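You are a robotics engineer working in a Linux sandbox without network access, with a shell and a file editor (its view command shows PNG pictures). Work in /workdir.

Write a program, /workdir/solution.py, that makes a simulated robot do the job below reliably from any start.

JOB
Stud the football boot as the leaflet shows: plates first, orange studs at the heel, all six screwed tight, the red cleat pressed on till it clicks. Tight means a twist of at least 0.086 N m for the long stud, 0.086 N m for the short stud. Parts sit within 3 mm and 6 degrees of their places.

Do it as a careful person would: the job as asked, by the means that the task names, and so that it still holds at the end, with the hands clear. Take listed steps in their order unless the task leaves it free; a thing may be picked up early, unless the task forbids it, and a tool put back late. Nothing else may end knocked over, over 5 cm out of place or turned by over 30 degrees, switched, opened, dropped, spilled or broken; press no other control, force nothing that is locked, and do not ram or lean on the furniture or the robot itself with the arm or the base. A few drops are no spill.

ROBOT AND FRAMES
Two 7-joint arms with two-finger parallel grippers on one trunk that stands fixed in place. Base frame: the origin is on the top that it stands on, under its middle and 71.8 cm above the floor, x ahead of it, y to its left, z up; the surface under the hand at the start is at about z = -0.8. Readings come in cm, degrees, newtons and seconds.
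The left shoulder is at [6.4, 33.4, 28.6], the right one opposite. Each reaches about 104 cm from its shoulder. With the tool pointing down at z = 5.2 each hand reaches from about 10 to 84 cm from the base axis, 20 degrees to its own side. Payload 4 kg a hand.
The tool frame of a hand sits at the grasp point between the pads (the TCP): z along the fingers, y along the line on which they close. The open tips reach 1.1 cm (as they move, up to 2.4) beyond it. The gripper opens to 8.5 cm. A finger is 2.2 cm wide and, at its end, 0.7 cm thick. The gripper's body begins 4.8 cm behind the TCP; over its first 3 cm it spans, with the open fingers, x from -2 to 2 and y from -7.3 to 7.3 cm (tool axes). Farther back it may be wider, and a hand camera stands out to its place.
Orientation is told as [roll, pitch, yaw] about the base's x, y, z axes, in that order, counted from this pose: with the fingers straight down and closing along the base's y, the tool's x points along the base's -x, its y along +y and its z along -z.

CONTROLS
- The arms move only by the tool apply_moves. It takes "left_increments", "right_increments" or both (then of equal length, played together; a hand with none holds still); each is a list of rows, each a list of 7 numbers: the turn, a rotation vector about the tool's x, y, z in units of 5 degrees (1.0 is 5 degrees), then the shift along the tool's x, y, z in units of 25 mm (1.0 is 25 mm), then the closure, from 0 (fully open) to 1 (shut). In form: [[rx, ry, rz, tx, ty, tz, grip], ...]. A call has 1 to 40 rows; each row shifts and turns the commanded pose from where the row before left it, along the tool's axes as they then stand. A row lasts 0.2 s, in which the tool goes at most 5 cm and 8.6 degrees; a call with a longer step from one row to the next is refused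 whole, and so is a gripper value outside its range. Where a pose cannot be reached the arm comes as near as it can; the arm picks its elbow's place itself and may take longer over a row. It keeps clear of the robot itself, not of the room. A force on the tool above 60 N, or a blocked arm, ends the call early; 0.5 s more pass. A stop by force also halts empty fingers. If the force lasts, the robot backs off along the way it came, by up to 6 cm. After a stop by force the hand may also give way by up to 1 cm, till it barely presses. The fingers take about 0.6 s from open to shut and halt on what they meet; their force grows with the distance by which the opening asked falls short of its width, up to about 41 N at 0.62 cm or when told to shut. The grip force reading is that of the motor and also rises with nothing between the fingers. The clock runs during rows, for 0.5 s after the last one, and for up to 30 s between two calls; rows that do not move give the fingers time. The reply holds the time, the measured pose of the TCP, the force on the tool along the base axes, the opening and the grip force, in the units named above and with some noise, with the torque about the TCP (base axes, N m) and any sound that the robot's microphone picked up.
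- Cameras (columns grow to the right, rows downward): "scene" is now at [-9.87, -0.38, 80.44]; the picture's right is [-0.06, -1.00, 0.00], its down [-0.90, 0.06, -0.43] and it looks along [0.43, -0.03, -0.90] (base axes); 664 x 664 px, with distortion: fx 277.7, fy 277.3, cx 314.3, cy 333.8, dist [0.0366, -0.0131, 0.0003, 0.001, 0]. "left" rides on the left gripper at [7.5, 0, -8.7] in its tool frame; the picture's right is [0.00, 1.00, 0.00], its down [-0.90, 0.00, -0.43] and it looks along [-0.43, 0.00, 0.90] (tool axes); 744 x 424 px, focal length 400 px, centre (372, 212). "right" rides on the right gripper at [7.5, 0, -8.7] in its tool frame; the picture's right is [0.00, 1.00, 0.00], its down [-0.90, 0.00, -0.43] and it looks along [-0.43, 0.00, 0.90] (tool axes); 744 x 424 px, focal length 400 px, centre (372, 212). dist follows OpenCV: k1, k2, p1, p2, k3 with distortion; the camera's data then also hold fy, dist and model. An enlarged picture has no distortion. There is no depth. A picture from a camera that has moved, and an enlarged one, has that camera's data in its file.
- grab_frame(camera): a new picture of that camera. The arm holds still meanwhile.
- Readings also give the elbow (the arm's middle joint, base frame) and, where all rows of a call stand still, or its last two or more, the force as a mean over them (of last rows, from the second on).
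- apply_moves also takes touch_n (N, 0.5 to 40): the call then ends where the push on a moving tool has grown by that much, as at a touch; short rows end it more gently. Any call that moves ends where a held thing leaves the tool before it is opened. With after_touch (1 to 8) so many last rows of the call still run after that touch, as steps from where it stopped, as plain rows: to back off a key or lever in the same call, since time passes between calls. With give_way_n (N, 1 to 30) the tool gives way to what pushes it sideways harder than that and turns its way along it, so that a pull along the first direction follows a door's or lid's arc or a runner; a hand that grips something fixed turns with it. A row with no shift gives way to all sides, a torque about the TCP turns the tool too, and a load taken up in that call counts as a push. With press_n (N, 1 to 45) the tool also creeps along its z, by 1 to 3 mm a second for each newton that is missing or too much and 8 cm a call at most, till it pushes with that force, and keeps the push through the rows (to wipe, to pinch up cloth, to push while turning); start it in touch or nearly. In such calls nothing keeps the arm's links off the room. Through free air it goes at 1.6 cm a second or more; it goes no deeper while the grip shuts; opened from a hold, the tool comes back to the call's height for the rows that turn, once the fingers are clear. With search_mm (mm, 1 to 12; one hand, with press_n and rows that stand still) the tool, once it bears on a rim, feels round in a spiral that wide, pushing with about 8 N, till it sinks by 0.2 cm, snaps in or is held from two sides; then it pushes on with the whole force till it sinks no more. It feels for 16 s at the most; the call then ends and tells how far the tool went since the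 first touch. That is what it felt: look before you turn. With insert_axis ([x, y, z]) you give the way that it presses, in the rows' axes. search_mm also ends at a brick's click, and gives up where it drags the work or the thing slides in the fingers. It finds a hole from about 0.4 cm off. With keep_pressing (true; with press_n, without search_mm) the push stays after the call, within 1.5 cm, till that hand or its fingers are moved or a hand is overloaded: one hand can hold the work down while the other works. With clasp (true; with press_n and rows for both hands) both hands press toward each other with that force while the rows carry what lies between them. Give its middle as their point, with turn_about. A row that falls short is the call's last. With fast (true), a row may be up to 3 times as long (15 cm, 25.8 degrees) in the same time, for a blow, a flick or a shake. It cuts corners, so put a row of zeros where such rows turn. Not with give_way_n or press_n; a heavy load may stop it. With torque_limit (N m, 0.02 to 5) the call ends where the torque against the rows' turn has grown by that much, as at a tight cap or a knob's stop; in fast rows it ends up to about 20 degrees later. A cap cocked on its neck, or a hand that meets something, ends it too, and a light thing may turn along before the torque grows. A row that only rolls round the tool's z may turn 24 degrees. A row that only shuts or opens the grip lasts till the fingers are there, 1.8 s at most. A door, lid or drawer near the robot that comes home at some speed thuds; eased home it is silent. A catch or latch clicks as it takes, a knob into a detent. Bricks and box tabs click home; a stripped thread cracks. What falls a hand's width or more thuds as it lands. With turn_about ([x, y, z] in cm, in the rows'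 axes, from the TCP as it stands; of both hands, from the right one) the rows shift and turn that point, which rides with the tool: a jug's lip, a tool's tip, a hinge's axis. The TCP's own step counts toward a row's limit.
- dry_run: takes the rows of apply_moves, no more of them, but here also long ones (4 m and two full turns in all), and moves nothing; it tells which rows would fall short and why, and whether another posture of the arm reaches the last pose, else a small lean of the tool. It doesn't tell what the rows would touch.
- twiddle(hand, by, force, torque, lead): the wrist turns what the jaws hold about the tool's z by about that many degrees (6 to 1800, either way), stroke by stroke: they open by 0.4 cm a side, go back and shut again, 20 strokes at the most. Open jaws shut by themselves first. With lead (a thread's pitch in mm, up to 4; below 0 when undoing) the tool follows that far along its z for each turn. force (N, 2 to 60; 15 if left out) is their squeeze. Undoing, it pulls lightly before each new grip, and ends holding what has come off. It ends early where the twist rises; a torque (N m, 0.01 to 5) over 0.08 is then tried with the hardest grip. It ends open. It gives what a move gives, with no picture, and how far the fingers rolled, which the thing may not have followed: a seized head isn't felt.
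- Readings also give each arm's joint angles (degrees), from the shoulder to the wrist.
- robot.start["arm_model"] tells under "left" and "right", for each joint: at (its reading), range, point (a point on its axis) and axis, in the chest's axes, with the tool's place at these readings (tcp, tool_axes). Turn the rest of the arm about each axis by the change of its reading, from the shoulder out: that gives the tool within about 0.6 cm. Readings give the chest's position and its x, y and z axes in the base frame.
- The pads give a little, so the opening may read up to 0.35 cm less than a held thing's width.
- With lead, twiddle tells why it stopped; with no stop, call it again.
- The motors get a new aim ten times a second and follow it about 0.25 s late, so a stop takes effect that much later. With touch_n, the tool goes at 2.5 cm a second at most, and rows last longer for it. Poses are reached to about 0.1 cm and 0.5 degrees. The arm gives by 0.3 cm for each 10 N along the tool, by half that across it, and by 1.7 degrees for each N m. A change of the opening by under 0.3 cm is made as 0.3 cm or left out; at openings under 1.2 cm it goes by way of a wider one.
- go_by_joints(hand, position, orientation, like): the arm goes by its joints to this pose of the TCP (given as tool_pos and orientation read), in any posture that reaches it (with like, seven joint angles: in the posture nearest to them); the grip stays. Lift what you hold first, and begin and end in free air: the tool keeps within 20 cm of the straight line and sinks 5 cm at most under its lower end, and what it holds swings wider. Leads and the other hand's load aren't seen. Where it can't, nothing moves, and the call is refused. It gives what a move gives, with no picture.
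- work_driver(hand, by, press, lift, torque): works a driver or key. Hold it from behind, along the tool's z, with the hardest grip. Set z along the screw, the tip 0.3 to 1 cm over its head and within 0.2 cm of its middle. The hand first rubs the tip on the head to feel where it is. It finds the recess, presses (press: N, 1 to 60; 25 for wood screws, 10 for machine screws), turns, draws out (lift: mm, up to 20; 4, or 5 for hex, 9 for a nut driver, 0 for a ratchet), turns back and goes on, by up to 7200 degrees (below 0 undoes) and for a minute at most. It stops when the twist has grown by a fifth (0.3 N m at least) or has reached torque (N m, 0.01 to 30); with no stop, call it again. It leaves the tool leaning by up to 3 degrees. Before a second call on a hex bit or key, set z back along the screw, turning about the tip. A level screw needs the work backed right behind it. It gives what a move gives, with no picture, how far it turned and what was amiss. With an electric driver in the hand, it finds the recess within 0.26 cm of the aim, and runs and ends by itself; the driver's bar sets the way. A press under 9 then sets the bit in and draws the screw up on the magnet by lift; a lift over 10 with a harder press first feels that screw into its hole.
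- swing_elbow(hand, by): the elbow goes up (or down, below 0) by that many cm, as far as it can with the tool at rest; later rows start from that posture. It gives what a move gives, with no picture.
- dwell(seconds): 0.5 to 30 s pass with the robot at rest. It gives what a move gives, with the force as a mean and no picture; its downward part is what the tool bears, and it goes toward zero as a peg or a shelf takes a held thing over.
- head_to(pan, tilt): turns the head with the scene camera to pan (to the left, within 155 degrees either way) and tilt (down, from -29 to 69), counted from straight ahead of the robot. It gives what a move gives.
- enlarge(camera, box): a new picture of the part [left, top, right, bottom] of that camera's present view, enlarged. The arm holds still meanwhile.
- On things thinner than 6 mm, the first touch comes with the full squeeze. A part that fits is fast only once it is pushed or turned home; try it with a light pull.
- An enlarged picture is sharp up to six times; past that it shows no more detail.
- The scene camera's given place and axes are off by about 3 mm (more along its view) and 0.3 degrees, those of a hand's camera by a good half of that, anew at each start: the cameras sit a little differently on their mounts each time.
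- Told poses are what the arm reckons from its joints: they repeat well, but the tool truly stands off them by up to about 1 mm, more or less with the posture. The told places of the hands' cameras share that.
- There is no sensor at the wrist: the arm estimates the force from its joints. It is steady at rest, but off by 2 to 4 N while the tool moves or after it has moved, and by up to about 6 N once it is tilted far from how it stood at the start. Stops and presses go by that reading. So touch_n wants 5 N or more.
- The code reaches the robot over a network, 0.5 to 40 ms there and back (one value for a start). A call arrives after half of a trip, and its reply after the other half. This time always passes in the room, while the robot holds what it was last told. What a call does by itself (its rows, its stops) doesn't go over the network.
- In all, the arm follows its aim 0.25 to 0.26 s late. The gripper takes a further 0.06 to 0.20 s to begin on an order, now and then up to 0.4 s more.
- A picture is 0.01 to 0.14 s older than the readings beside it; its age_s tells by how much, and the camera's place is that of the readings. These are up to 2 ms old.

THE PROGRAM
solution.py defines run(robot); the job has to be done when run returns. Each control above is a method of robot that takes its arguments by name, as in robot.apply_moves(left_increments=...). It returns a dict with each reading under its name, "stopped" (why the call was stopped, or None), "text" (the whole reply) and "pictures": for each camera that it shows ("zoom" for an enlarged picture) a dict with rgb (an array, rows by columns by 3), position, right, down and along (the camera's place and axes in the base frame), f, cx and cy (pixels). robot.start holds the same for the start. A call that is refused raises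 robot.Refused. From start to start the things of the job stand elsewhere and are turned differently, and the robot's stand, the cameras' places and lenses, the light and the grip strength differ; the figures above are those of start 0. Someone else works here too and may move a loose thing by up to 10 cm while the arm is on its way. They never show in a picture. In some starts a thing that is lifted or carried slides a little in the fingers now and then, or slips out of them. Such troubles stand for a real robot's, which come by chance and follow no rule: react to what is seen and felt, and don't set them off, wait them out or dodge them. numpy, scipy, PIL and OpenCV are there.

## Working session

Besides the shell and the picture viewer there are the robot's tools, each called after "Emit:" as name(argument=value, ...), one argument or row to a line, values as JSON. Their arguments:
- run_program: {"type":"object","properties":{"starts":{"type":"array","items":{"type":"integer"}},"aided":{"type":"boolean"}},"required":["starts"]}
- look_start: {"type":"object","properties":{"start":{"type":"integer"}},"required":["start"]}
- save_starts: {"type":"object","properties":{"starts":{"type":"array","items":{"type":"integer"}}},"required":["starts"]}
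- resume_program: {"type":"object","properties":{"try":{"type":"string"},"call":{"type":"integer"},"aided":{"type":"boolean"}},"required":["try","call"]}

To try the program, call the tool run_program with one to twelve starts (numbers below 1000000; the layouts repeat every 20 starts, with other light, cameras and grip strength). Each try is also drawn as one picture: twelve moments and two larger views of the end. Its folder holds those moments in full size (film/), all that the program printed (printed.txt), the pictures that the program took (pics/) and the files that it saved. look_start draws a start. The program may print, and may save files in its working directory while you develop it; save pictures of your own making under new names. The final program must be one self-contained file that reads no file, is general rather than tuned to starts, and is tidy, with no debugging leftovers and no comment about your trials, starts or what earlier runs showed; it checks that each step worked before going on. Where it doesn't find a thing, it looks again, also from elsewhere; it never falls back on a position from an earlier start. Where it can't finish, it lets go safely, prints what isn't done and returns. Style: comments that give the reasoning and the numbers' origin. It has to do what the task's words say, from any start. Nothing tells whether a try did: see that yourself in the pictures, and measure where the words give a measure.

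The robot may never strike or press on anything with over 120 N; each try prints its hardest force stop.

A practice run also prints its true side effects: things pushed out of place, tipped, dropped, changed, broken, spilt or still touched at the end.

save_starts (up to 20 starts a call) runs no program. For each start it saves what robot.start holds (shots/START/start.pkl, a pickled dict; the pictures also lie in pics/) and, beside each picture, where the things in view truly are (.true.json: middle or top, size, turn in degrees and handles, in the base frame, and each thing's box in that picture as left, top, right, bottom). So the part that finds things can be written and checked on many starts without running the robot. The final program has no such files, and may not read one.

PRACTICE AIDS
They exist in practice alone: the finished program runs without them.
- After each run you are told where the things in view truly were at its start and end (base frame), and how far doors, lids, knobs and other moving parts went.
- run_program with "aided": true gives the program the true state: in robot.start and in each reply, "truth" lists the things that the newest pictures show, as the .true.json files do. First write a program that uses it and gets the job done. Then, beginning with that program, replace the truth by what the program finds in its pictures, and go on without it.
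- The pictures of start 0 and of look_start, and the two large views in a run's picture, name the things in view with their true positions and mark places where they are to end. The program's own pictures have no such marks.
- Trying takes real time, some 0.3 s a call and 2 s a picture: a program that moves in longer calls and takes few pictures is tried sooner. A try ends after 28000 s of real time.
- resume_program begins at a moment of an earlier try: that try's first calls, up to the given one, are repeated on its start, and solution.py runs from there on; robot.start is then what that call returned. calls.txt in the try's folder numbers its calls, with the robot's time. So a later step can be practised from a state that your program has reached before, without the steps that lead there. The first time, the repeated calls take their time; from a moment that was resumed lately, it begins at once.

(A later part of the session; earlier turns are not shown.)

```bash
cd /workdir && cat src/h_job.py
```

```text
# ---------------------------------------------------------------- the job

HOVER = 2.8     # held this far above its post, a part does not hide the post from the hand's camera
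PITCH = 0.08    # of the studs' M5 thread
THREAD = 0.5    # a stud slips over its post till it is this far above the plate; the rest is thread


class Job:
    def __init__(self, robot):
        self.robot = robot
        self.hands = [Hand(robot, "right"), Hand(robot, "left")]
        self.scene = Scene(robot)
        self.grasp = None       # the grasp in force, if a hand holds a part

    # ------------------------------------------------------------ getting about

    def park(self, but=None):
        for hand in sorted(self.hands, key=lambda hand: hand.aim_p[2]):
            if hand is not but:
                hand.park()

    def go(self, hand, p, R):
        """Go to a pose from above. The way across is the lowest clear one, so nothing can fall far."""
        self.park(but=hand)
        obstacles = self.scene.obstacles()
        posture = hand.chain.posture(p, R)
        for z in (9, 22, 25, 28, CRUISE):
            z = max(z, p[2], min(hand.aim_p[2], CRUISE))
            start, goal = at_height(hand.aim_p, max(z, hand.aim_p[2])), hand.chain.lifted(posture, p, R, z)
            if z >= CRUISE or goal is not None and all(
                    min(obstacles.room(*pose)) > 1.6 for pose in hand.route(start, at_height(p, z), R, goal)):
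                break
        hand.travel(at_height(p, z), R, goal)
        if hand.aim_p[2] - p[2] > 0.2:
            hand.move(p, R)
        if np.linalg.norm(hand.p - p) > 0.6:
            raise Trouble(f"the {hand.name} hand was stopped on its way")

    def survey(self):
        self.park()
        self.scene.survey()

    def hands_for(self, spot):
        """The hands, the handier first: pointing down, they reach from 24 to 73 cm from their feet."""
        return sorted(self.hands, key=lambda hand: hand.reach(spot) + 100 * (hand.reach(spot) < 25.5))

    # ------------------------------------------------------------ the boot

    def find_boot(self, hand):
        scene = self.scene
        middle = scene.boot[:3]
        self.go(hand, *looking_at(middle, hand.easy_yaw(middle, scene.boot[3] + 90), CRUISE + 3))
        if not scene.find(hand.look(), SOLE, range(0, 360, 3), 0.5):
            raise Trouble("the boot is not where it was")

    def touch(self, hand, point, above=1.0):
        """The height at which the shut fingers meet something near a point over the sole."""
        R = down(hand.easy_yaw(point, self.scene.boot[3] + 90))
        self.go(hand, point + (TIP + above + 2.5) * UP, R)
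        hand.set_jaws(0.0)
        hand.move(point + (TIP + above) * UP, R)
        if not hand.feel(2 * above):
            raise Trouble("the fingers met nothing")
        return hand.p[2] - TIP

    def calibrate(self, hand):
        """Feel the sole's height, and learn how the hand's camera truly sits on its mount.

        The posts must come out at the same places from three sides and from higher up.
        """
        TAG[0] = "cal"  #DEV
        scene = self.scene
        self.find_boot(hand)
        scene.set_sole(self.touch(hand, scene.on_boot(ARCH), above=1.5))
        hand.rise(5)
        hand.set_jaws(WIDE_OPEN)
        pins = Shape(scene.pins(), spacing=0.08)
        marks = np.array([pin.mean(0) for pin in pins.solids])
        views, seen = [], []
        for side, height in ((-100, 10), (0, 10), (100, 10), (0, 28)):
            middle = scene.on_boot(marks.mean(0))
            self.go(hand, *looking_at(middle, hand.easy_yaw(middle) + side, scene.boot[2] + height))
            view = hand.look(middle, 16)
            if not scene.pin_boot(view) or seen and np.linalg.norm(scene.on_boot(marks.mean(0)) - middle) > 1.5:
                raise Trouble("the boot's posts are not to be made out")
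            views.append(view)
            seen.append(view.project(scene.on_boot(marks)))

        def locate(x, view):
            R, eye = view.corrected(x[4:])
            return R.T @ turn(UP, x[3]), R.T @ (x[:3] - eye)

        def misses(x):
            out = [view.pixels(placed([marks], *locate(x, view))[0]) - pixels for view, pixels in zip(views, seen)]
            return np.r_[np.ravel(out), (x - told) / spread]

        # The mount is off by about 0.2 cm and 0.2 degrees.
        told, spread = np.r_[scene.boot, np.zeros(6)], np.array([1, 1, FIXED, 3] + [0.2] * 6)
        x = least_squares(misses, told).x
        x, shares = fit_edges([(view, pins, locate) for view in views], x, spread, [0.1, 0.07, 0.06, 0.06])
        note("cal", hand.name, x, shares)  #DEV
        if not shares.min() > 0.35:
            raise Trouble("the pictures of the boot do not agree")
        scene.places[SOLE], hand.mount = x[:4], x[4:]
        hand.white = scene.white_in(views[-1])

    def prepare(self):
        scene = self.scene
        self.survey()
        by_head, view = scene.boot[:3], scene.views[0]
        for hand in self.hands:
            if not hand.mount.any():
                self.calibrate(hand)
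        error = scene.boot[:3] - view.on_level(view.project(by_head), scene.boot[2])
        note("head error", error, scene.white, [h.white for h in self.hands])  #DEV
        if np.linalg.norm(error) < 2:
            scene.mount[:3] += error @ view.R

    # ------------------------------------------------------------ fetching a part

    def measure(self, hand, kind, spot):
        """Look at a spot from two sides. Gives the part there, or None, and the views."""
        obstacles, poses = self.scene.obstacles(), {}
        for yaw in range(0, 360, 20):
            p, R = looking_at(spot, yaw, CRUISE)
            q = hand.chain.posture(p, R) if obstacles.in_sight(spot, p + R @ CAMERA) else None
            if q is not None and hand.reach(p) > 22 and p[0] > 16:
                poses[yaw] = p, R, strain(hand, q)
        pairs = [(a, b) for a, b in itertools.combinations(poses, 2) if abs(wrap(a - b)) >= 40]
        if not pairs:
            return None, []
        pair = min(pairs, key=lambda ab: abs(abs(wrap(ab[0] - ab[1])) - 90) / 40 + poses[ab[0]][2] + poses[ab[1]][2])
        views = []
        for yaw in pair:
            self.go(hand, *poses[yaw][:2])
            if hand.opening < WIDE_OPEN:
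                hand.set_jaws(WIDE_OPEN)
            views.append(hand.look(spot, 5 + 2 * kind.radius))
        return (measure_plate if isinstance(kind, Plate) else measure_round)(views, kind, spot), views

    def spots_to_try(self, kind):
        """Spots where the head saw the kind's colour; then those seen by a hand, from all round the boot."""
        scene = self.scene
        yield from scene.likely_spots(kind)[:4]
        for offset in ([12, 0, 0], [0, -22, 0], [0, 22, 0], [-12, 0, 0], [0, -44, 0], [0, 44, 0]):
            at = at_height(scene.boot, scene.table) + offset
            hand = min(self.hands, key=lambda hand: hand.reach(at))
            self.go(hand, *looking_at(at, hand.easy_yaw(at), CRUISE))
            hand.set_jaws(WIDE_OPEN)
            scene.spot_parts(hand.look())
            yield from scene.likely_spots(kind)[:3]

    def find_part(self, kind):
        TAG[0] = "survey"  #DEV
        self.survey()
        note("loose", [(k.name[:5], *np.round(s, 1).tolist()) for k, s in self.scene.loose])  #DEV
        for spot in self.spots_to_try(kind):
            TAG[0] = "measure " + kind.name  #DEV
            hands = self.hands_for(spot)
            part, views = self.measure(hands[0], kind, spot)
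            if part:
                self.scene.single_out(spot, part)
                return part, views, hands
            self.scene.false.append((kind, spot))
            self.scene.loose = [item for item in self.scene.loose if item[1] is not spot]
        self.scene.false = [item for item in self.scene.false if item[0] is not kind]
        raise Trouble(f"no loose {kind.name} is to be seen")

    def tool_over(self, hand, site, grasp):
        """The tool's axes for putting a part on its site."""
        at, heading = self.scene.on_boot(site.at), self.scene.boot[3]
        if isinstance(site.kind, Plate):
            yaw = heading_of(-grasp.R[:, 0])
            return down(yaw + wrap(heading - yaw, 180))
        # Closing along the boot keeps the fingers off the plate's rib.
        return down(hand.easy_yaw(at, heading + 90))

    def holding(self, hand, kind):
        return abs(hand.gap - kind.width) < 0.3

    def pick(self, grasp, views):
        """Close on the part and lift it. Gives the part in the tool's frame."""
        hand, part, kind = grasp.hand, grasp.part, grasp.part.kind
        TAG[0] = "pick " + kind.name  #DEV
        self.park(but=hand)
        hand.set_jaws(grasp.opening)
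        self.go(hand, grasp.p + 4 * UP, grasp.R)
        # A last look from near: someone may have moved the part meanwhile.
        lean = FIXED if part.tilt < 0.01 else 2
        near = hand.look(part.middle, 4 + 2 * kind.radius)
        now, share = fit_part(views + [near], part, [0.2, 0.2, 0.2, lean, lean, 5], [0.2, 0.12, 0.07, 0.07])
        note("near", now.middle, now.middle - part.middle, share, colour_share(near, now))  #DEV
        if share < 0.2 or colour_share(near, now) < 0.3:
            raise Trouble(f"the {kind.name} is no longer where it was")
        p = grasp.p + now.middle - part.middle
        hand.settle(p + (kind.height + 0.3) * UP, grasp.R)
        if hand.feel(hand.p[2] - p[2], step=0.3) and hand.p[2] - p[2] > 0.25:
            raise Trouble(f"the fingers met something beside the {kind.name}")
        hand.set_jaws(0.0)
        held = now.moved(hand.R.T, -hand.R.T @ hand.p)
        note("closed", hand.p - p, hand.gap, held.t)  #DEV
        if not self.holding(hand, kind):
            hand.set_jaws(grasp.opening)
            raise Trouble(f"the fingers missed the {kind.name}")
        self.grasp = grasp
        hand.move(hand.aim_p + 2 * UP, step=0.7)
        # The closing jaws have centred the part between them.
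        return held.shifted(held.middle * [0, -1, 0])

    def set_down(self, pose):
        """Lower the held part till it touches, and let go."""
        hand, kind = self.grasp.hand, self.grasp.part.kind
        p, R = pose
        self.go(hand, p + 1.5 * UP, R)
        if self.holding(hand, kind) and hand.feel(1.8):
            hand.move(hand.aim_p + 0.08 * UP)
        note("set down", hand.p - p, hand.gap)  #DEV
        self.let_go(hand, kind.width + 1.5)
        hand.move(hand.aim_p + 3 * UP, step=1.0)

    def let_go(self, hand, opening):
        hand.set_jaws(opening)
        self.grasp = None

    def fetch(self, site):
        """Take a part for the site in a straight hold; one that has fallen over is stood up first."""
        kind, scene = site.kind, self.scene

        def liking(hand, grasp):
            if not grasp.hold.straight:
                return 0
            q = hand.chain.posture(scene.on_boot(site.at) + TIP * UP, self.tool_over(hand, site, grasp))
            return -np.inf if q is None else -strain(hand, q)

        for _ in range(5):
            part, views, hands = self.find_part(kind)
            obstacles = scene.obstacles()
            grasp = plan_grasp(obstacles, part, hands, liking)
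            pose = grasp and not grasp.hold.straight and plan_set_down(scene, obstacles, grasp, hands)
            grasp and note("grasp", grasp.hand.name, grasp.p, grasp.R[:, 2], grasp.R[:, 0], grasp.worth, grasp.opening, {k: v for k, v in vars(grasp.hold).items() if k != "R"}, obstacles.room(grasp.p, grasp.R, grasp.opening, WAY_DOWN), pose and (pose[0], pose[1][:, 2]))  #DEV
            if grasp is None or pose is None:
                raise Trouble(f"the fingers cannot get at the {kind.name}")
            held = self.pick(grasp, views)
            if grasp.hold.straight:
                return held
            self.set_down(pose)
        raise Trouble(f"the {kind.name} does not stay upright")

    # ------------------------------------------------------------ putting it on

    def line_up(self, site, held):
        """Hover over the site and see in one picture how the part sits in the fingers and where the posts are.

        Gives the tool's pose that would have the part seated.
        """
        scene, hand, kind = self.scene, self.grasp.hand, site.kind
        TAG[0] = "hover " + kind.name  #DEV

        def seated():
            R = self.tool_over(hand, site, self.grasp)
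            R = R @ turn([0, 1, 0], np.degrees(np.arctan2(held.R[0, 2], -held.R[2, 2])))
            return scene.on_boot(site.at) - R @ held.t, R

        for _ in range(4):
            p, R = seated()
            self.go(hand, p + (POST_HEIGHT + HOVER - site.at[2]) * UP, R)
            if not self.holding(hand, kind):
                raise Trouble(f"the {kind.name} slipped out of the fingers")
            view = hand.look(scene.on_boot(site.at) + 1.5 * UP, 9)
            guess = held.moved(hand.R, hand.p)
            part, share = fit_part([view], guess, [0.06, 0.03, 0.1, FIXED, 1.5, 20 if site.plate else FIXED],
                                   [0.2, 0.12, 0.07, 0.07], hand.R)
            note("in hand", hand.R.T @ (part.t - guess.t), part.tilt, share, colour_share(view, part), hand.gap)  #DEV
            held = part.moved(hand.R.T, -hand.R.T @ hand.p)
            view.paint(view.free, part.solids, 0, 0.1 * view.scale(part.t))
            if not scene.pin_boot(view):
                self.find_boot(hand)
            elif np.linalg.norm(seated()[0] - p) < 0.5:
                return seated()
        raise Trouble("the boot's posts are not to be made out")

    def put_on(self, site, held):
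        """Lower the part over its posts or peg as far as it goes by itself."""
        hand, kind = self.grasp.hand, site.kind
        p, R = self.line_up(site, held)
        top = (PEG_HEIGHT if kind is CLEAT else POST_HEIGHT) - site.at[2]
        rest = THREAD if site.plate else 0
        hand.settle(p + (top + 0.35) * UP, R)
        note("settled", hand.p - p)  #DEV
        touched = hand.feel(top + 0.35 - rest + 0.5)
        note("touch", touched, hand.p - p, hand.force)  #DEV
        if hand.p[2] - p[2] > rest + 0.17:
            hand.play([(hand.aim_p, hand.aim_R, 0.0)] * 3, press_n=25 if kind is CLEAT else 9, search_mm=3)
            hand.aim_p, hand.aim_R = hand.p, hand.R
            note("search", hand.p - p, hand.force)  #DEV
        if not touched or hand.p[2] - p[2] > rest + 0.2 or not self.holding(hand, kind):
            raise Trouble(f"the {kind.name} did not go on")
        self.let_go(hand, kind.width + 0.65)
        site.filled = True
        if not site.plate:
            hand.rise(4)
        return hand

    def screw(self, hand, site):
        """Run a stud down its thread and tighten it.

        While its collar stands higher than the plate's rib, the wrist makes long strokes above
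        the rib; after that, short ones beside it. The torque reading is too coarse to tell
        0.086 N m, so the jaws serve as a slipping clutch: squeezing with 25 N they are forced
        apart by the collar's corners only at about 0.2 N m, which shows in their opening.
        """
        scene, kind = self.scene, site.kind
        post = scene.on_boot(site.at)
        outward = unit(post - scene.on_boot(site.at * [1, 0, 1]))
        middle, beside = hand.easy_yaw(post), hand.easy_yaw(post, heading_of(outward))
        loose, tight = kind.width + 0.65, kind.width - 0.45
        over_rib = RIB_HEIGHT - PLATE_THICKNESS + 0.1
        yaw = middle + wrap(heading_of(-hand.aim_R[:, 0]) - middle)

        def pose(yaw, tips, offset, opening):
            aside = offset * np.sign(level(beside) @ outward) * level(yaw)
            return post + aside + (tips + TIP) * UP, down(yaw), opening

        def roll(start, end, tips, offset, opening, lead=0.0):
            count = int(np.ceil(abs(end - start) / (8 if offset else 11.3)))
            return [pose(a, tips + lead * (a - start) / 360, offset, opening)
                    for a in np.linspace(start, end, count + 1)[1:]]

        slips, offset = 0, 0.0
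        while slips < 2:
            if site.turned > 2 * 360 * THREAD / PITCH:
                raise Trouble(f"the {site.name} turns without getting tight")
            to_go = max(THREAD - site.turned * PITCH / 360, 0)
            tips = max(to_go + 0.2, over_rib + min(to_go, 0.06))
            if to_go + kind.band[1] - tips > 0.13:
                start, span = middle + 135, 270
            else:
                if not offset:
                    hand.play(roll(yaw, beside, tips, 0, loose))
                    yaw = beside
                start, span, tips, offset = beside + 22.5, 45, to_go + 0.25, 0.3
            hand.move(*pose(yaw, tips, offset, loose)[:2], step=0.4)
            hand.trim()
            hand.play([pose(yaw, tips, offset, loose)] + roll(yaw, start, tips, offset, loose)
                      + [pose(start, tips, offset, loose)] + [pose(start, tips, offset, tight)] * 2)
            if not self.holding(hand, kind):
                hand.set_jaws(loose)
                raise Trouble(f"the {site.name} is not between the fingers")
            # Within the last two thirds of a turn, read the opening four times from corner to corner.
            step = span if (to_go / PITCH - 2 / 3) * 360 > span else 11.25
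            yaw, gaps = start, [hand.gap]
            while yaw > start - span + 1:
                sunk = PITCH * (start - yaw) / 360 * (to_go > 0)
                if hand.play(roll(yaw, yaw - step, tips - sunk, offset, tight, PITCH * (to_go > 0))):
                    hand.set_jaws(loose)
                    raise Trouble(f"turning the {site.name} was stopped")
                yaw -= step
                site.turned += step
                gaps.append(hand.gap)
                if step < span and hand.gap - min(gaps) > 0.065 and hand.gap > kind.width:
                    slips += 1
                    break
            note("stroke", site.turned, gaps, hand.squeeze, hand.p - pose(yaw, tips, offset, 0)[0], hand.force, self.robot.near(post))  #DEV
            hand.set_jaws(loose)
        hand.rise(3)

    def check_height(self, hand, site):
        top = self.scene.on_boot(site.at) + site.kind.height * UP
        excess = self.touch(hand, top, above=0.8) - top[2]
        note("height", excess)  #DEV
        hand.rise(3)
        if abs(excess) > 0.17:
            raise Trouble(f"the {site.name} stands {10 * excess:.1f} mm too high")

    def fit(self, site):
        if site.filled:
            hand = self.hands_for(self.scene.on_boot(site.at))[0]
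            raise Trouble("TODO")
        hand = self.put_on(site, self.fetch(site))
        if site.plate:
            self.screw(hand, site)
        if not isinstance(site.kind, Plate):
            self.check_height(hand, site)
        site.done = True

    def make_safe(self):
        """Put down whatever is still held."""
        if self.grasp:
            hand, kind = self.grasp.hand, self.grasp.part.kind
            if self.holding(hand, kind):
                hand.rise(3)
                pose = plan_set_down(self.scene, self.scene.obstacles(), self.grasp, self.hands)
                self.set_down(pose)
            self.grasp = None

    def persist(self, step, *arguments):
        """Try a step several times. Gives None once it has worked, else what went wrong last."""
        for _ in range(2):
            try:
                return step(*arguments)
            except (Trouble, self.robot.Refused) as trouble:
                reason = str(trouble)
                print("Trouble:", reason)
                note("TROUBLE", reason)  #DEV
                self.make_safe()
        return reason

    def run(self):
        if self.persist(self.prepare) is None:
            for site in self.scene.sites:
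                note("SITE", site.name)  #DEV
                self.persist(self.fit, site)
                if site is self.scene.sites[STOP]: break  #DEV
        self.park()


def run(robot):
    Job(robot).run()
```

```bash
cd /workdir && cat src/e_parts.py src/f_scene.py
```

```text
# ---------------------------------------------------------------- finding parts in pictures

class Part:
    """A part of some kind with its axes R and its origin t."""

    def __init__(self, kind, R, t):
        self.kind, self.R, self.t = kind, R, t
        self.middle = t + R[:, 2] * kind.height / 2
        self.tilt = float(np.degrees(np.arccos(np.clip(R[2, 2], -1, 1))))
        self.solids = placed(kind.shape.solids, R, t)

    def moved(self, R, t):
        return Part(self.kind, R @ self.R, R @ self.t + t)

    def turned(self, rotation):
        """The part turned about its middle by a rotation in its own axes."""
        R = self.R @ rotation
        return Part(self.kind, R, self.middle - R[:, 2] * self.kind.height / 2)

    def shifted(self, by):
        return Part(self.kind, self.R, self.t + by)

    def mask(self, view):
        """Where the view should show the part's colour."""
        mask = np.zeros_like(view.free)
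        if not isinstance(self.kind, Stud):
            return view.paint(mask, self.solids) & view.free
        view.paint(mask, self.solids[:1])
        if (view.eye - self.middle) @ self.R[:, 2] > 0:
            view.paint(mask, self.solids[1:], 0)
        return mask & view.free


def centroid(mask):
    moments = cv2.moments(mask, True)
    return np.array([moments["m10"], moments["m01"]]) / max(moments["m00"], 1)


def overlap(a, b):
    return cv2.countNonZero(a & b) / max(cv2.countNonZero(a | b), 1)


def patches(view, kind, z):
    """Masks of the patches of the kind's colour that, lying at height z, are about its size.

    The clearest comes first. A standing stud shows only a thin ring of colour, which may fall
    into pieces, so a patch is a disc with much more of the colour than the ring around it.
    """
    mask = view.coloured(kind.colour)
    radius = 1.3 * kind.radius * view.scale(view.on_level(np.array(mask.shape[::-1]) / 2, z))
    away = np.hypot(*np.mgrid[-int(2 * radius):int(2 * radius) + 1, -int(2 * radius):int(2 * radius) + 1]) / radius
    kernel = np.where(away < 1, 1 - 0.3 * away ** 2, -1.0 * (away < 2)) / (np.pi * radius ** 2)
    worth = cv2.filter2D(mask.astype(np.float32), -1, kernel, borderType=cv2.BORDER_CONSTANT)
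    while worth.max() > 0.03:
        peak = cv2.minMaxLoc(worth)[3]
        cv2.circle(worth, peak, int(1.5 * radius), 0, -1)
        yield mask & cv2.circle(np.zeros_like(mask), peak, int(radius), 1, -1)


def fit_part(views, guess, spread, reaches, axes=np.eye(3)):
    """Fit a part to the views. spread: three shifts along axes, three turns about its own axes.

    Gives the part and the least share of its edges that a view bears out.
    """
    def pose(x):
        R = guess.R @ turn_by(x[3:])
        return R, guess.middle + axes @ x[:3] - R[:, 2] * guess.kind.height / 2

    def locate(x, view):
        R, t = pose(x)
        return view.R.T @ R, view.R.T @ (t - view.eye)

    # A hexagon repeats after 60 degrees, so one of two starts is within 15 degrees of it.
    fits = [fit_edges([(view, guess.kind.shape, locate) for view in views], [0] * 5 + [spin], spread, reaches)
            for spin in ((0, 30) if isinstance(guess.kind, Stud) else (0,))]
    x, shares = max(fits, key=lambda fit: np.nan_to_num(fit[1]).sum())
    return Part(guess.kind, *pose(x)), np.nan_to_num(shares).min()


def colour_share(view, part):
    """How much of what should have the part's colour does have it."""
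    mask = part.mask(view)
    return cv2.countNonZero(mask & view.coloured(part.kind.colour)) / max(cv2.countNonZero(mask), 1)


def stray_edges(view, part):
    """Length (cm) of the clear edges on the part's coloured faces that its shape does not explain."""
    R, t = view.R.T @ part.R, view.R.T @ (part.t - view.eye)
    scale, shape = view.scale(part.t), part.kind.shape
    rest = part.mask(view)
    for pixel in view.pixels(shape.points[shape.edges(-R.T @ t)] @ R.T + t):
        cv2.circle(rest, np.round(pixel).astype(int).tolist(), int(0.16 * scale), 0, -1)
    return cv2.countNonZero(cv2.Canny(view.smooth.astype(np.uint8), 35, 70) & rest) / scale


def plate_places(view, kind, places):
    """Those of the places around which the view mostly shows the plate's colour."""
    size = int(1.8 * view.scale(places.mean(0)))
    share = cv2.blur(view.coloured(kind.colour).astype(np.float32), (size, size))
    pixels = view.project(places)
    return places[view.shows(pixels) & (view.sample(share, pixels) > 0.5)]


def measure_plate(views, kind, near):
    """The plate near that point as two views show it, or None."""
    found = []
    for view in views:
        places = plate_places(view, kind, grid(near, 3.5, 0.15))
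        if len(places) == 0:
            return None
        found.append(search_edges(view, kind.shape, places, range(-180, 0, 4), 0.15))
    t = meeting_point(views, [view.project(x[:3]) for view, x in zip(views, found)])
    part, _ = fit_part(views, Part(kind, turn(UP, found[0][3]), t), [1, 1, 1, 10, 10, 10], [0.4, 0.3, 0.2, 0.1])
    return finish(views, part)


def measure_round(views, kind, near):
    """The stud or cleat near that point as two views show it, however it lies, or None."""
    masks = [min(patches(view, kind, near[2]), default=None,
                 key=lambda mask: np.linalg.norm(centroid(mask) - view.project(near))) for view in views]
    if any(mask is None for mask in masks):
        return None
    seen = [centroid(mask) for mask in masks]
    standing = Part(kind, np.eye(3), meeting_point(views, seen) - UP * kind.height / 2)
    guesses = []
    for tilt in range(0, 181, 15):
        for heading in np.linspace(0, 360, int(20 * np.sin(np.radians(tilt))) + 1, endpoint=False):
            part = standing.turned(turn(level(heading), tilt))
            pixels = [view.project(part.middle) + at - centroid(part.mask(view)) for view, at in zip(views, seen)]
            guesses.append(part.shifted(meeting_point(views, pixels) - part.middle))

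    def match(part):
        return np.mean([overlap(part.mask(view), mask) for view, mask in zip(views, masks)])

    # The outlines alone leave some poses in doubt: fit standing, upside down and the best others.
    chosen = [guesses[0], guesses[-1]]
    for part in sorted(guesses, key=match, reverse=True):
        if len(chosen) < 7 and all(part.R[:, 2] @ other.R[:, 2] < 0.9 for other in chosen):
            chosen.append(part)
    def fitted(part):
        return fit_part(views, part, [0.5, 0.5, 0.5, 15, 15, 30], [0.25, 0.2, 0.15, 0.1, 0.07])

    def worth(fit):
        part, share = fit
        return share + match(part) - 0.05 * sum(stray_edges(view, part) for view in views) + 0.1 * (part.tilt < 8)

    # Turned over about its collar, a part keeps most of its outline: try the best two that way as well.
    fits = sorted(map(fitted, chosen), key=worth)
    fits += [fitted(part.turned(FINGERS_DOWN).shifted(part.R[:, 2] * (kind.band[1] - kind.height)))
             for part, _ in fits[-2:]]
    note(sorted([(round(worth((p, s)), 2), round(p.tilt)) for p, s in fits])[::-1][:4])  #DEV
    return finish(views, max(fits, key=worth)[0])


def finish(views, part):
    """Fit finely, taking a nearly upright part to stand flat. None if the views show something else."""
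    lean = 5.0
    if part.tilt < 8:
        part, lean = part.turned(part.R.T @ turn(UP, heading_of(part.R[:, 0]))), FIXED
    part, share = fit_part(views, part, [0.3, 0.3, 0.3, lean, lean, 20], [0.15, 0.1, 0.07, 0.07])
    note(part.kind.name, part.middle, part.tilt, share, min(colour_share(view, part) for view in views))  #DEV
    return part if share > 0.2 and min(colour_share(view, part) for view in views) > 0.3 else None


# ---------------------------------------------------------------- the table and what is on it

WORK_MIDDLE, WORK_SPAN = np.array([32.0, 0, 0]), (24, 50)   # what the hands can reach, either way
ARCH = np.array([-3.8, 0, 0])   # a stretch of the sole that stays bare


class Site:
    """The place of one part in the boot's frame. filled: the part is there; done: it is also fast."""

    def __init__(self, name, kind, at, plate=None):
        self.name, self.kind, self.at, self.plate = name, kind, np.array(at, float), plate
        self.part = Part(kind, np.eye(3), self.at)
        self.filled = self.done = False
        self.turned = 0.0


def leaflet_sites():
    """The leaflet's steps in its order: the plates, the cleat, the long studs, the short ones."""
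    sites = [Site(plate.name, plate, (plate.x, 0, 0)) for plate in (GREEN, BLUE, BLACK)]
    sites.append(Site(CLEAT.name, CLEAT, (0, 0, 0)))
    for stud, plate in ((LONG, BLACK), (SHORT, BLUE), (SHORT, GREEN)):
        sites += [Site(f"{which} {stud.name} on the {plate.name}", stud,
                       (plate.x, side * plate.half, PLATE_THICKNESS), plate)
                  for which, side in (("first", -1), ("second", 1))]
    return sites


class Scene:
    """Where the boot, the leaflet, the two boards and the loose parts were last seen."""

    def __init__(self, robot):
        self.robot, self.sites = robot, leaflet_sites()
        self.table = -0.5       # near the robot's own stand, until a finger has felt the sole
        self.places = {}        # shape: x, y, z, heading
        self.loose = []         # (kind, spot) of the patches of colour that may be parts
        self.false = []         # (kind, spot) of those that were something else when seen from near
        self.mount, self.white, self.head, self.views = np.zeros(6), None, None, []

    @property
    def boot(self):
        return self.places[SOLE]

    def pose(self, shape):
        return turn(UP, self.places[shape][3]), self.places[shape][:3]

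    def on_boot(self, points):
        R, t = self.pose(SOLE)
        return points @ R.T + t

    def fitted(self):
        return [site.part for site in self.sites if site.filled]

    def pins(self):
        """As much of the posts and the peg as is still bare."""
        pins = [PEG] + [POST + [site.at[0], site.at[1], 0] for site in self.sites if site.plate]
        for part in self.fitted():
            if isinstance(part.kind, Plate):
                pins = [np.maximum(pin, [-99, -99, PLATE_THICKNESS]) if abs(pin[0, 0] - part.t[0]) < 1 else pin
                        for pin in pins]
            else:
                pins = [pin for pin in pins if np.linalg.norm(pin[0] - part.t) > 1.5]
        return pins

    def set_sole(self, z):
        change = z - SOLE_HEIGHT - self.table
        self.table += change
        self.places = {shape: x + [0, 0, change, 0] for shape, x in self.places.items()}

    def white_in(self, view):
        """The colour in which the view shows the white sole."""
        pixels = view.project(self.on_boot(box(np.arange(-5, 3.0), [-1, 1], [0])))
        return np.median(view.sample(view.smooth, pixels), axis=0)

    def turn_head(self, pan, tilt):
        self.robot.head_to(pan=pan, tilt=tilt)
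        self.head = View(self.robot.grab_frame(camera="scene")["pictures"]["scene"])

    def look(self, at, across):
        middle, half = self.head.project(at), across / 2 * self.head.scale(at)
        middle = np.clip(middle, half, len(self.head.free) - half)
        window = np.round(np.r_[middle - half, middle + half]).astype(int).tolist()
        picture = self.robot.enlarge(camera="scene", box=window)["pictures"]["zoom"]
        return View(picture, self.mount, np.ones(3) if self.white is None else self.white)

    def find(self, view, shape, headings, step=0.7):
        """Look for a large thing where it last was, then everywhere. Tells whether it was found."""
        z = self.table + (SOLE_HEIGHT if shape is SOLE else 0)
        searches = [(grid(at_height(WORK_MIDDLE, z), WORK_SPAN, step), headings)]
        if shape in self.places:
            last = self.places[shape]
            searches.insert(0, (grid(last, 2 * step, step), last[3] + np.array([-3, 0, 3])))
        best, most = None, 0
        for places, angles in searches:
            x, share = locate_upright(view, shape, places, angles, step)
            if share > most:
                best, most = x, share
            # The sole's outline is modelled more roughly than the straight edges of the others.
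            if most > (0.5 if shape is SOLE else 0.68):
                break
        note("find", len(shape.points), best, most)  #DEV
        if most > 0.4:
            self.places[shape] = best
        return most > 0.4

    def survey(self):
        """Look over the table with the head; the arms must be out of the way."""
        large = {SOLE: range(0, 360, 4), LEAFLET: range(-60, 61, 2),
                 STUD_BOARD: range(0, 180, 3), PLATE_BOARD: range(0, 180, 3)}
        for pan, tilt in ((0, 62), (-20, 52), (20, 68)):
            if pan or self.head is None:
                self.turn_head(pan, tilt)
            view = self.look(WORK_MIDDLE + [4, 0, 0], 118)
            for shape in list(large):
                if self.find(view, shape, large[shape]):
                    del large[shape]
                    view.paint(view.free, placed(shape.solids, *self.pose(shape)), 0, 2)
            if not large:
                break
        if SOLE in large:
            raise Trouble("the boot is not to be seen")
        if self.white is None:
            self.white = self.white_in(view)
        self.views = [self.look(WORK_MIDDLE + [0, y, 0], 58) for y in (-23, 23)]
        self.loose = []
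        for view in self.views:
            self.spot_parts(view)

    def spot_parts(self, view):
        """Add what may be loose parts. The leaflet's drawings, the blue boot and fitted parts are none."""
        boot = self.pose(SOLE)
        covered = view.paint(np.zeros_like(view.free), placed(BOOT_BODY[:1], *boot))
        if LEAFLET in self.places:
            view.paint(covered, placed([LEAFLET_PRINT], *self.pose(LEAFLET)))
        view.paint(covered, placed(SOLE.solids, *boot), 0)
        for part in self.fitted():
            view.paint(covered, placed(part.solids, *boot), 1, 0.5 * view.scale(boot[1]))
        view.free &= 1 - covered
        for kind in dict.fromkeys(site.kind for site in self.sites if not site.filled):
            pixels = [centroid(mask) for mask in patches(view, kind, self.table)]
            if kind is BLACK:
                pixels = self.dark_plates(view)
            for pixel in pixels:
                spot = self.spot_at(view, pixel, kind)
                known = [at for other, at in self.loose + self.false if other is kind]
                if (np.abs(spot - WORK_MIDDLE)[:2] < np.add(WORK_SPAN, 8)).all() \
                        and all(np.linalg.norm((spot - at)[:2]) > 1.4 * kind.radius for at in known):
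                    self.loose.append((kind, spot))

    def dark_plates(self, view):
        """The table's glare has the black plate's colour too, so that one is told by its outline."""
        rows, columns = view.free.shape
        middle = view.on_level([columns / 2, rows / 2], self.table + 1.5)
        places = plate_places(view, BLACK, grid(middle, 30, 0.25))
        for kind, spot in self.false:
            if kind is BLACK:
                places = places[np.linalg.norm(places - view.on_level(view.project(spot), middle[2]), axis=1) > 4]
        if len(places) == 0:
            return []
        return [view.project(search_edges(view, BLACK.shape, places, range(0, 180, 6), 0.25)[:3] + 0.4 * UP)]

    def spot_at(self, view, pixel, kind):
        """Where a part seen at that pixel has its middle: on the sole, on a board or on the table."""
        for shape in (SOLE, STUD_BOARD, PLATE_BOARD):
            if shape in self.places:
                R, t = self.pose(shape)
                top = shape.corners[:, 2].max()
                lift = BLOCK_HEIGHT if shape is PLATE_BOARD and isinstance(kind, Plate) else 0
                spot = view.on_level(pixel, t[2] + top + lift + 0.5)
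                if distance(shape.planes, at_height((spot - t) @ R, top)[None])[0] < 0.01:
                    return spot
        return view.on_level(pixel, self.table + 0.7)

    def likely_spots(self, kind):
        """The spots that may be parts of that kind, those nearest to their board first."""
        home = self.places.get(PLATE_BOARD if isinstance(kind, Plate) else STUD_BOARD, self.boot)[:3]
        return sorted((spot for other, spot in self.loose if other is kind),
                      key=lambda spot: np.linalg.norm(spot - home))

    def single_out(self, spot, part):
        """Take a measured part off the list of things in the way.

        The head's camera is off by some millimetres, but by the same for the part as for its
        surroundings: shifting those along tells how much room there truly is beside it.
        """
        self.loose = [(kind, at) for kind, at in self.loose
                      if at is not spot and np.linalg.norm((at - part.middle)[:2]) > part.kind.radius + 0.3]
        view = max(self.views, key=lambda view: cv2.countNonZero(part.mask(view)))
        seen = view.coloured(part.kind.colour) & view.paint(np.zeros_like(view.free), part.solids, 1, view.scale(spot))
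        expected = part.mask(view)
        if part.kind is BLACK or not 0.4 < cv2.countNonZero(seen) / (cv2.countNonZero(expected) + 1) < 1.6:
            return
        shift = view.on_level(centroid(expected), part.middle[2]) - view.on_level(centroid(seen), part.middle[2])
        note("head shift", shift)  #DEV
        self.places = {shape: x if shape is SOLE else x + np.r_[shift, 0] for shape, x in self.places.items()}
        self.loose = [(kind, at + shift) for kind, at in self.loose]

    def pin_boot(self, view):
        """Fix the boot's place from near: by its whole look, then finely by the bare posts."""
        pins, last = self.pins(), self.boot
        whole = Shape(SOLE.solids[:2] + pins + [s for part in self.fitted() for s in part.solids], spacing=0.25)
        x = search_edges(view, whole, grid(last, 1.5, 0.15), last[3] + np.arange(-4, 5), 0.15)
        marks = Shape(pins, spacing=0.08) if pins else whole
        x = search_edges(view, marks, grid(x, 0.3, 0.06), x[3] + np.arange(-1, 1.1, 0.5), 0.06)
        x, shares = fit_edges([(view, marks, upright)], x, [0.3, 0.3, FIXED, 0.7], [0.12, 0.08, 0.06, 0.06])
        note("pin", x, x - last, shares)  #DEV
        if shares[0] > 0.35:
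            self.places[SOLE] = x
        return shares[0] > 0.35

    def obstacles(self):
        return Obstacles(self)
```

```bash
cd /workdir && cat src/g_plan.py src/x_log.py dev.py t13.py t15.py; ls; ls runs runs/015_start3
```

```text
# ---------------------------------------------------------------- planning grasps

# The head's pole with its foot, and the feet of the arms.
ROBOT_BODY = [box([-8, 8], [-5, 5], [0, 16]), box([-14, 3], [-4, 4], [0, 90])] \
    + [lathe([(6.5, 0), (6.5, 36)], 8) + [6.4, y, 0] for y in (-33.4, 33.4)]
FOREARM = 7.0   # its radius, with some room


class Obstacles:
    """What a hand has to keep clear of. It may come close to the floors, on which the parts lie."""

    def __init__(self, scene):
        self.table = scene.table
        boards = [placed([shape.solids[0] * [1.01, 1.01, 1]], *scene.pose(shape))[0]
                  for shape in (STUD_BOARD, PLATE_BOARD) if shape in scene.places]
        boot = placed(BOOT_BODY + [solid for part in scene.fitted() for solid in part.solids]
                      + [bounds(pin) for pin in scene.pins()], *scene.pose(SOLE))
        things = [bounds(solid) if len(solid) > 40 else solid for solid in boot]
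        if LEAFLET in scene.places:
            things += placed([LEAFLET_BODY], *scene.pose(LEAFLET))
        things += [lathe([(kind.radius + 0.2, -0.5), (kind.radius + 0.2, kind.height - 0.3)], 8) + spot
                   for kind, spot in scene.loose]
        things += ROBOT_BODY
        self.floors, self.things = ([planes_of(solid) for solid in solids] for solids in (boards, things))

    def room(self, p, R, opening, lifts=(0,)):
        """The hand's least distance from the floors and from the things, at the pose and above it."""
        points = hand_points(opening) @ R.T + p
        floor = min([points[:, 2].min() - self.table] + [distance([planes], points).min() for planes in self.floors])
        room = np.inf
        for lift in lifts:
            if min(floor, room) > 0:
                room = min(room, distance(self.things, points + lift * UP).min())
        return floor, room

    def posture(self, hand, p, R):
        """The posture for a pose, if the arm can come straight down to it with its forearm clear."""
        q = hand.chain.posture(p, R)
        if hand.chain.lifted(q, p, R, CRUISE) is None:
            return None
        joints = hand.chain.forward(q)[2]
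        return q if distance(self.things, np.linspace(joints[3], joints[5], 10)).min() > FOREARM else None

    def in_sight(self, spot, eye):
        line = spot + np.outer(np.arange(3, 30, 0.5), unit(eye - spot))
        return distance(self.things, line).min() > 1.2


def bounds(solid):
    return box(*zip(solid.min(0), solid.max(0)))


WAY_DOWN = (0, 2, 4, 7, 10, 14, 19)     # heights at which a hand's way down to a pose is checked
# Leaning so that the camera goes low, the hand meets the table at 47 degrees; the other way at 69.
LEAN_LIMITS = (-40, 60)


class Hold:
    """A way to hold a part: the tool's pose in its frame, before any spin about the part's axis.

    The fingers lean by `lean` about the closing line; their tips reach `depth` past the middle
    of the band that they press, which lies `offset` beside the pads' middle. Only a straight
    hold puts a part on the boot. With any other it is set down first, turned to `rest`:
    0 for standing, or +-90 for lying where the hand cannot lean far enough to stand it up.
    """

    def __init__(self, kind, lean, offset, depth, straight=False):
        self.lean, self.straight = lean, straight
        self.R = turn([0, 1, 0], lean) @ FINGERS_DOWN
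        self.t = np.mean(kind.band) * UP + self.R @ [offset, 0, depth - TIP]
        band = (box(np.linspace(-0.33, 0.33, 5), [0], np.linspace(*kind.band, 9)) - self.t) @ self.R
        # The pads' corners are rounded by 0.32 cm; 0.07 cm are left for errors.
        inside = np.hypot(np.maximum(abs(band[:, 0]) - 0.78, 0), np.maximum(band[:, 2] - TIP + 0.32, 0)) < 0.25
        covered = inside.mean() * np.ptp(kind.band)
        self.worth = -np.inf if covered < 0.25 else 20 if straight else -np.inf
        for rest in () if straight or covered < 0.25 else (0, 90, -90):
            set_lean = np.clip(wrap(lean - rest), *LEAN_LIMITS)
            tipping = abs(wrap(lean - rest - set_lean))
            up = turn([0, 1, 0], set_lean - lean)[2]
            pads = placed(finger_solids(kind.width), self.R, self.t)
            drop = max((kind.shape.corners @ up).min() - (np.vstack(pads) @ up).min() + 0.1, 0)
            # A part falls over from about 45 degrees; let go within 30, it comes to stand.
            worth = ((0 if rest else 8) + 8 * min(covered, 0.55) - tipping / 6 - 5 * drop
                     - abs(set_lean) / 60 - abs(offset))
            if tipping <= 30 and drop < 0.45 and worth > self.worth:
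                self.worth, self.rest, self.set_lean, self.drop = worth, rest, set_lean, drop


@functools.lru_cache(maxsize=None)
def holds_of(kind):
    """The usable holds, best first. The straight one has the tips 0.2 cm above the band's foot."""
    holds = [Hold(kind, 0, 0, np.ptp(kind.band) / 2 - 0.2, straight=True)]
    holds += [Hold(kind, lean, offset, depth) for lean in range(-180, 180, 10)
              for offset in (0, -0.4, 0.4, -0.7, 0.7) for depth in (0.55, 0.35, 0.2, 0.05)]
    return sorted((hold for hold in holds if hold.worth > -np.inf), key=lambda hold: -hold.worth)


class Grasp:
    """A hold on a part as it lies, spun about the part's axis, with the jaws at some opening."""

    def __init__(self, part, hold, spin, opening):
        self.part, self.hold, self.opening, self.hand = part, hold, opening, None
        frame = part.R
        if not isinstance(part.kind, Plate):
            # Count the spin from a level closing line, which meets a lying stud's flats squarely.
            y = unit(np.cross(UP, frame[:, 2])) if part.tilt > 1 and part.tilt < 179 else frame[:, 1]
            frame = np.c_[np.cross(y, frame[:, 2]), y, frame[:, 2]]
        frame = frame @ turn(UP, spin)
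        self.p, self.R = part.t + frame @ hold.t, frame @ hold.R


def plan_grasp(obstacles, part, hands, liking=lambda hand, grasp: 0):
    """The best grasp that one of the hands (the first preferred) can get at, or None."""
    best, most = None, -np.inf
    spins = (0, 180) if isinstance(part.kind, Plate) else range(0, 360, 15)
    postures = {}
    for hold in holds_of(part.kind):
        if hold.worth <= most:
            break
        for spin, play in itertools.product(spins, (1.0, 0.55)):
            grasp = Grasp(part, hold, spin, part.kind.width + play)
            lean = np.degrees(np.arccos(np.clip(-grasp.R[2, 2], -1, 1)))
            worth = hold.worth - lean / 60 - 2 * abs(grasp.R[2, 1]) - 3 * (1 - play)
            if lean > 62 or abs(grasp.R[2, 1]) > 0.6 or worth <= most:
                continue
            floor, room = obstacles.room(grasp.p, grasp.R, grasp.opening, WAY_DOWN)
            if floor < 0.06 or room < 0.1:
                continue
            worth -= 15 * max(0.15 - floor, 0) + max(2 - room, 0) + 8 * max(0.5 - room, 0)
            for rank, hand in enumerate(hands):
                if worth - 2 * rank <= most:
                    continue
                key = hand.name, hold.lean, spin
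                if key not in postures:
                    postures[key] = obstacles.posture(hand, grasp.p, grasp.R)
                if postures[key] is not None:
                    total = worth - 2 * rank - strain(hand, postures[key]) + liking(hand, grasp)
                    if total > most:
                        best, most, grasp.hand, grasp.worth = grasp, total, hand, total
    return best


def strain(hand, q):
    """A mark against postures near the joints' limits, or with the elbow or wrist turned aside."""
    return max(12 - hand.chain.slack(q), 0) / 4 + abs(q[2]) / 30 + abs(q[4]) / 150 + abs(q[6]) / 400 + 2 * (q[5] < 0)


def plan_set_down(scene, obstacles, grasp, hands):
    """The tool's pose that sets the held part down where it can be taken better, or None."""
    hand, hold, kind = grasp.hand, grasp.hold, grasp.part.kind
    set_lean, rest, drop = (0, 0, 0) if hold.straight else (hold.set_lean, hold.rest, hold.drop)
    spots = grid(at_height(WORK_MIDDLE, scene.table), (10, 30), 10)
    if STUD_BOARD in scene.places:
        spots = placed([grid(STUD_BOARD.corners.max(0) * UP, 6, 3)], *scene.pose(STUD_BOARD))[0]
    space = distance(obstacles.things, spots + UP)
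    options = []
    for i in np.flatnonzero(space > min(kind.radius + 2, 0.8 * space.max())):
        for heading in range(0, 360, 20):
            axes = turn(UP, heading) @ turn([0, 1, 0], set_lean - hold.lean)
            part = Part(kind, axes, np.zeros(3))
            part = part.shifted(spots[i] - at_height(part.middle, np.vstack(part.solids)[:, 2].min() - drop))
            p, R = part.t + axes @ hold.t, axes @ hold.R
            floor, room = obstacles.room(p, R, kind.width + 1.5, WAY_DOWN)
            q = obstacles.posture(hand, p, R) if floor > 0 and min(room, space[i] - kind.radius) > 0.7 else None
            if q is not None:
                resting = part.turned(turn([0, 1, 0], hold.lean - set_lean - rest))
                resting = resting.shifted((spots[i][2] - np.vstack(resting.solids)[:, 2].min()) * UP)
                options.append((min(room, 3) + min(space[i], 4) / 2 - strain(hand, q), p, R, resting))
    best, most = None, -np.inf
    options.sort(key=lambda option: -option[0])
    for worth, p, R, resting in options[:30:5] if rest else options[:3]:
        then = plan_grasp(obstacles, resting, hands)
        if then and worth + then.worth > most:
            best, most = (p, R), worth + then.worth
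    return best


import pickle, time, traceback
np.set_printoptions(precision=2,suppress=True,linewidth=250)
LOG=[]; TAG=['']; NOTES=[]; CALLS=[]; NOW=[0,0]
def note(*a):
    NOTES.append('%d %.0fs '%tuple(NOW)+' '.join(str(round(float(x),2)) if isinstance(x,(float,np.floating)) else ' '.join(str(x).replace('np.float64','').replace('array','').split()) for x in a))
class Spy:
    """Records pictures with poses for offline work."""
    def __init__(s,robot): s._r=robot; s.start=robot.start; s.Refused=robot.Refused; s.last=robot.start; s.truth=robot.start.get('truth'); s.n=0
    def near(s,p):
        if not s.truth: return ''
        t=min(s.truth,key=lambda t:np.linalg.norm(t['centre']-p)); return '%s %s y%s t%s'%(t['name'][:5],t['centre'],t.get('yaw'),t.get('tilt'))
    def __getattr__(s,name):
        f=getattr(s._r,name)
        def g(**kw):
            try: r=f(**kw)
            except s.Refused as e:
                note('REFUSED',name,e); raise
            s.n+=1
            if r.get('truth'): s.truth=r['truth']
            if name in('grab_frame','enlarge'):
                pic=dict(list(r['pictures'].values())[0]); pic['rgb']=cv2.imencode('.png',np.asarray(pic['rgb']))[1]
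                LOG.append(dict(tag=TAG[0],n=s.n,cam=kw['camera'],pic=pic,truth=r.get('truth'),read={k:v for k,v in s.last.items() if k.startswith(('left','right','clock'))}))
                CALLS.append('%d %s %s %s'%(s.n,name,kw['camera'],TAG[0]))
            else:
                s.last=r; h=kw.get('hand') or ('left' if 'left_increments' in kw else 'right')
                extra=[l[:330] for l in r['text'].split('\n') if not l.startswith(('left_','right_','chest','head','clock')) and 'joints allow' not in l]
                extra=['touch' if "as much as was asked" in l else l for l in extra if 'stops so far' not in l]
                CALLS.append(' '.join(map(str,[s.n,r['clock'],name[:5],h[0],len(kw.get(h+'_increments',[])),{k:v for k,v in kw.items() if k.endswith(('_n','_mm'))} or '',r[h+'_tool_pos'],r[h+'_orientation'],'F',r[h+'_force'],'g',r[h+'_finger_gap'],r[h+'_gripper_force'],'q',np.round(r[h+'_joint angles']).astype(int).tolist(),s.near(np.array(r[h+'_tool_pos'])-[0,0,2]),extra or ''])).replace(', ',','))
                if [e for e in extra if e!='touch']: NOW[0]=s.n; note('TEXT',extra)
            NOW[:]=s.n,s.last['clock']
            return r
        return g
_run=run
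def run(robot):
    robot=Spy(robot); t0=time.time()
    try: _run(robot)
    except Exception: print(traceback.format_exc()[-900:])
    st={k:v for k,v in robot.start.items() if k!='pictures'}
    pickle.dump(dict(start=st,log=LOG),open('log.pkl','wb'))
    open('notes.txt','w').write('\n'.join(NOTES)+'\n'); open('trace.txt','w').write('\n'.join(CALLS)+'\n')
    print('clock',robot.last['clock'],'real',round(time.time()-t0),'cpu',round(time.process_time()))
import pickle,glob,sys,time
for f in sorted(glob.glob('/workdir/src/[a-w]_*.py')): exec(compile(open(f).read(),f,'exec'))
np.set_printoptions(precision=3,suppress=True,linewidth=200)
def overlay(view,shape,R,t,size=220,half=None,cam=None):
    Rc,eye=cam or (view.R,view.eye)
    Rl,tl=Rc.T@R,Rc.T@(t-eye)
    P=view.pixels(shape.points[shape.edges(-Rl.T@tl)]@Rl.T+tl)
    c=(P.min(0)+P.max(0))/2; h=half or (P.max(0)-P.min(0)).max()*0.7
    s=size/2/h
    M=np.array([[s,0,size/2-s*c[0]],[0,s,size/2-s*c[1]]])
    im=cv2.warpAffine(view.rgb,M,(size,size),flags=cv2.INTER_CUBIC)
    for p in P: cv2.circle(im,tuple(np.round(M@[*p,1]).astype(int).tolist()),0,(0,255,255),-1)
    return im
def sheet(ims,cols,name='pics/a.png'):
    ims=list(ims)+[ims[0]*0]*(-len(ims)%cols)
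    cv2.imwrite(name,np.vstack([np.hstack(ims[i:i+cols]) for i in range(0,len(ims),cols)])[...,::-1])
def load(run):
    d=pickle.load(open(run+'/log.pkl','rb'))
    for l in d['log']:
        if l['pic']['rgb'] is None:
            f=glob.glob(run+'/pics/%03d_*.png'%l['n']); l['pic']['rgb']=cv2.imread(f[0])[...,::-1] if f else None
        elif l['pic']['rgb'].ndim<3: l['pic']['rgb']=cv2.imdecode(l['pic']['rgb'],1)
    return d['start'],d['log']
def note(*a): print(*[round(float(x),3) if isinstance(x,(float,np.floating)) else str(x).replace('np.float64','') for x in a])
TAG=['']
exec(open('dev.py').read())
for r in('19','11'):
    s,L=load('runs/013_start'+r)
    class Rb:
        start=s; seq=[0,2,3]
        def head_to(**k):pass
        def grab_frame(**k): return {'pictures':{'scene':L[0]['pic']}}
        def enlarge(**k): return {'pictures':{'zoom':L[Rb.seq.pop(0)]['pic']}}
    note=lambda *a:None
    J=Job(Rb);t0=time.time();J.scene.survey();print(r)
    sc=J.scene;cal=pickle.load(open('pics/cal.pkl','rb'))[r];sc.set_sole(cal[2]);sc.places[SOLE]=cal[:4]
    K={'long stud':LONG,'short stud':SHORT,'centre cleat':CLEAT,'black stud plate':BLACK,'blue stud plate':BLUE,'green stud plate':GREEN}
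    w=sc.white_in(View(L[5]['pic'],cal[4:]));P=[l for l in L if l['tag'] in K];pl,lo=sc.places,sc.loose
    for a,b in zip(P[::2],P[1::2]):
        k=K[a['tag']];rt=a['cam']=='right'
        if not rt: continue
        V=[View(l['pic'],cal[4:],w) for l in(a,b)];near=meeting_point(V,[[372,212]]*2);p=measure_round(V,k,near)
        if p.tilt<1: continue
        sc.places,sc.loose=pl,lo;sc.single_out(near,p);O=sc.obstacles();t0=time.time()
        g=plan_grasp(O,p,J.hands_for(near));print('  ',k.name,p.middle,round(p.tilt),p.R[:,2],'low %.2f'%(np.vstack(p.solids)[:,2].min()-sc.table),end=' ')
        if g:
            h=g.hold;print(g.hand.name,'w%.1f'%g.worth,g.R[:,2],h.lean,h.straight or (h.rest,int(h.set_lean),round(float(h.drop),2)),round(g.opening,2),np.array(O.room(g.p,g.R,g.opening,WAY_DOWN)),round(time.time()-t0,1),end=' ')
            if not h.straight: d=plan_set_down(sc,O,g,J.hands);print(d and (d[0],d[1][:,2]),round(time.time()-t0,1),end='')
        print()
exec(open('dev.py').read())
ims=[]
for r in('0','3'):
    s,L=load('runs/015_start'+r)
    for l in L:
        if l['tag'].startswith('hover') or (l['tag']=='measure long stud' and l['n']<181):
            v=View(l['pic']);im=v.rgb.copy();h=l['cam'];rd=l['read'];p=np.array(rd[h+'_tool_pos']);R=Rotation.from_euler('xyz',rd[h+'_orientation'],True).as_matrix()@FINGERS_DOWN;g=rd[h+'_finger_gap']
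            m=v.paint(np.zeros_like(v.free),placed(finger_solids(g),R,p-1.3*(g/8.5)**3*R[:,2]),1,.1*v.scale(p))
            im[cv2.Canny(m*255,50,100)>0]=(255,0,255);ims.append(cv2.resize(im,None,fx=.75,fy=.75,interpolation=cv2.INTER_AREA))
sheet(ims,2)
build.sh
dev.py
mt.py
old
pics
runs
shots
solution.py
src
start0
sub.py
t13.py
t14.py
t15.py
t7.py
t9.py
runs:
002_start0
004_start0
005_start0
006_start0
007_start0
008_start0
009_start0
010_start0
011_start0
012_start0
013_start1
013_start11
013_start14
013_start18
013_start19
013_start5
014_start0
014_start1
014_start3
015_start0
015_start3

runs/015_start3:
calls.txt
film
film.png
log.pkl
notes.txt
pics
printed.txt
solution.py
trace.txt
```

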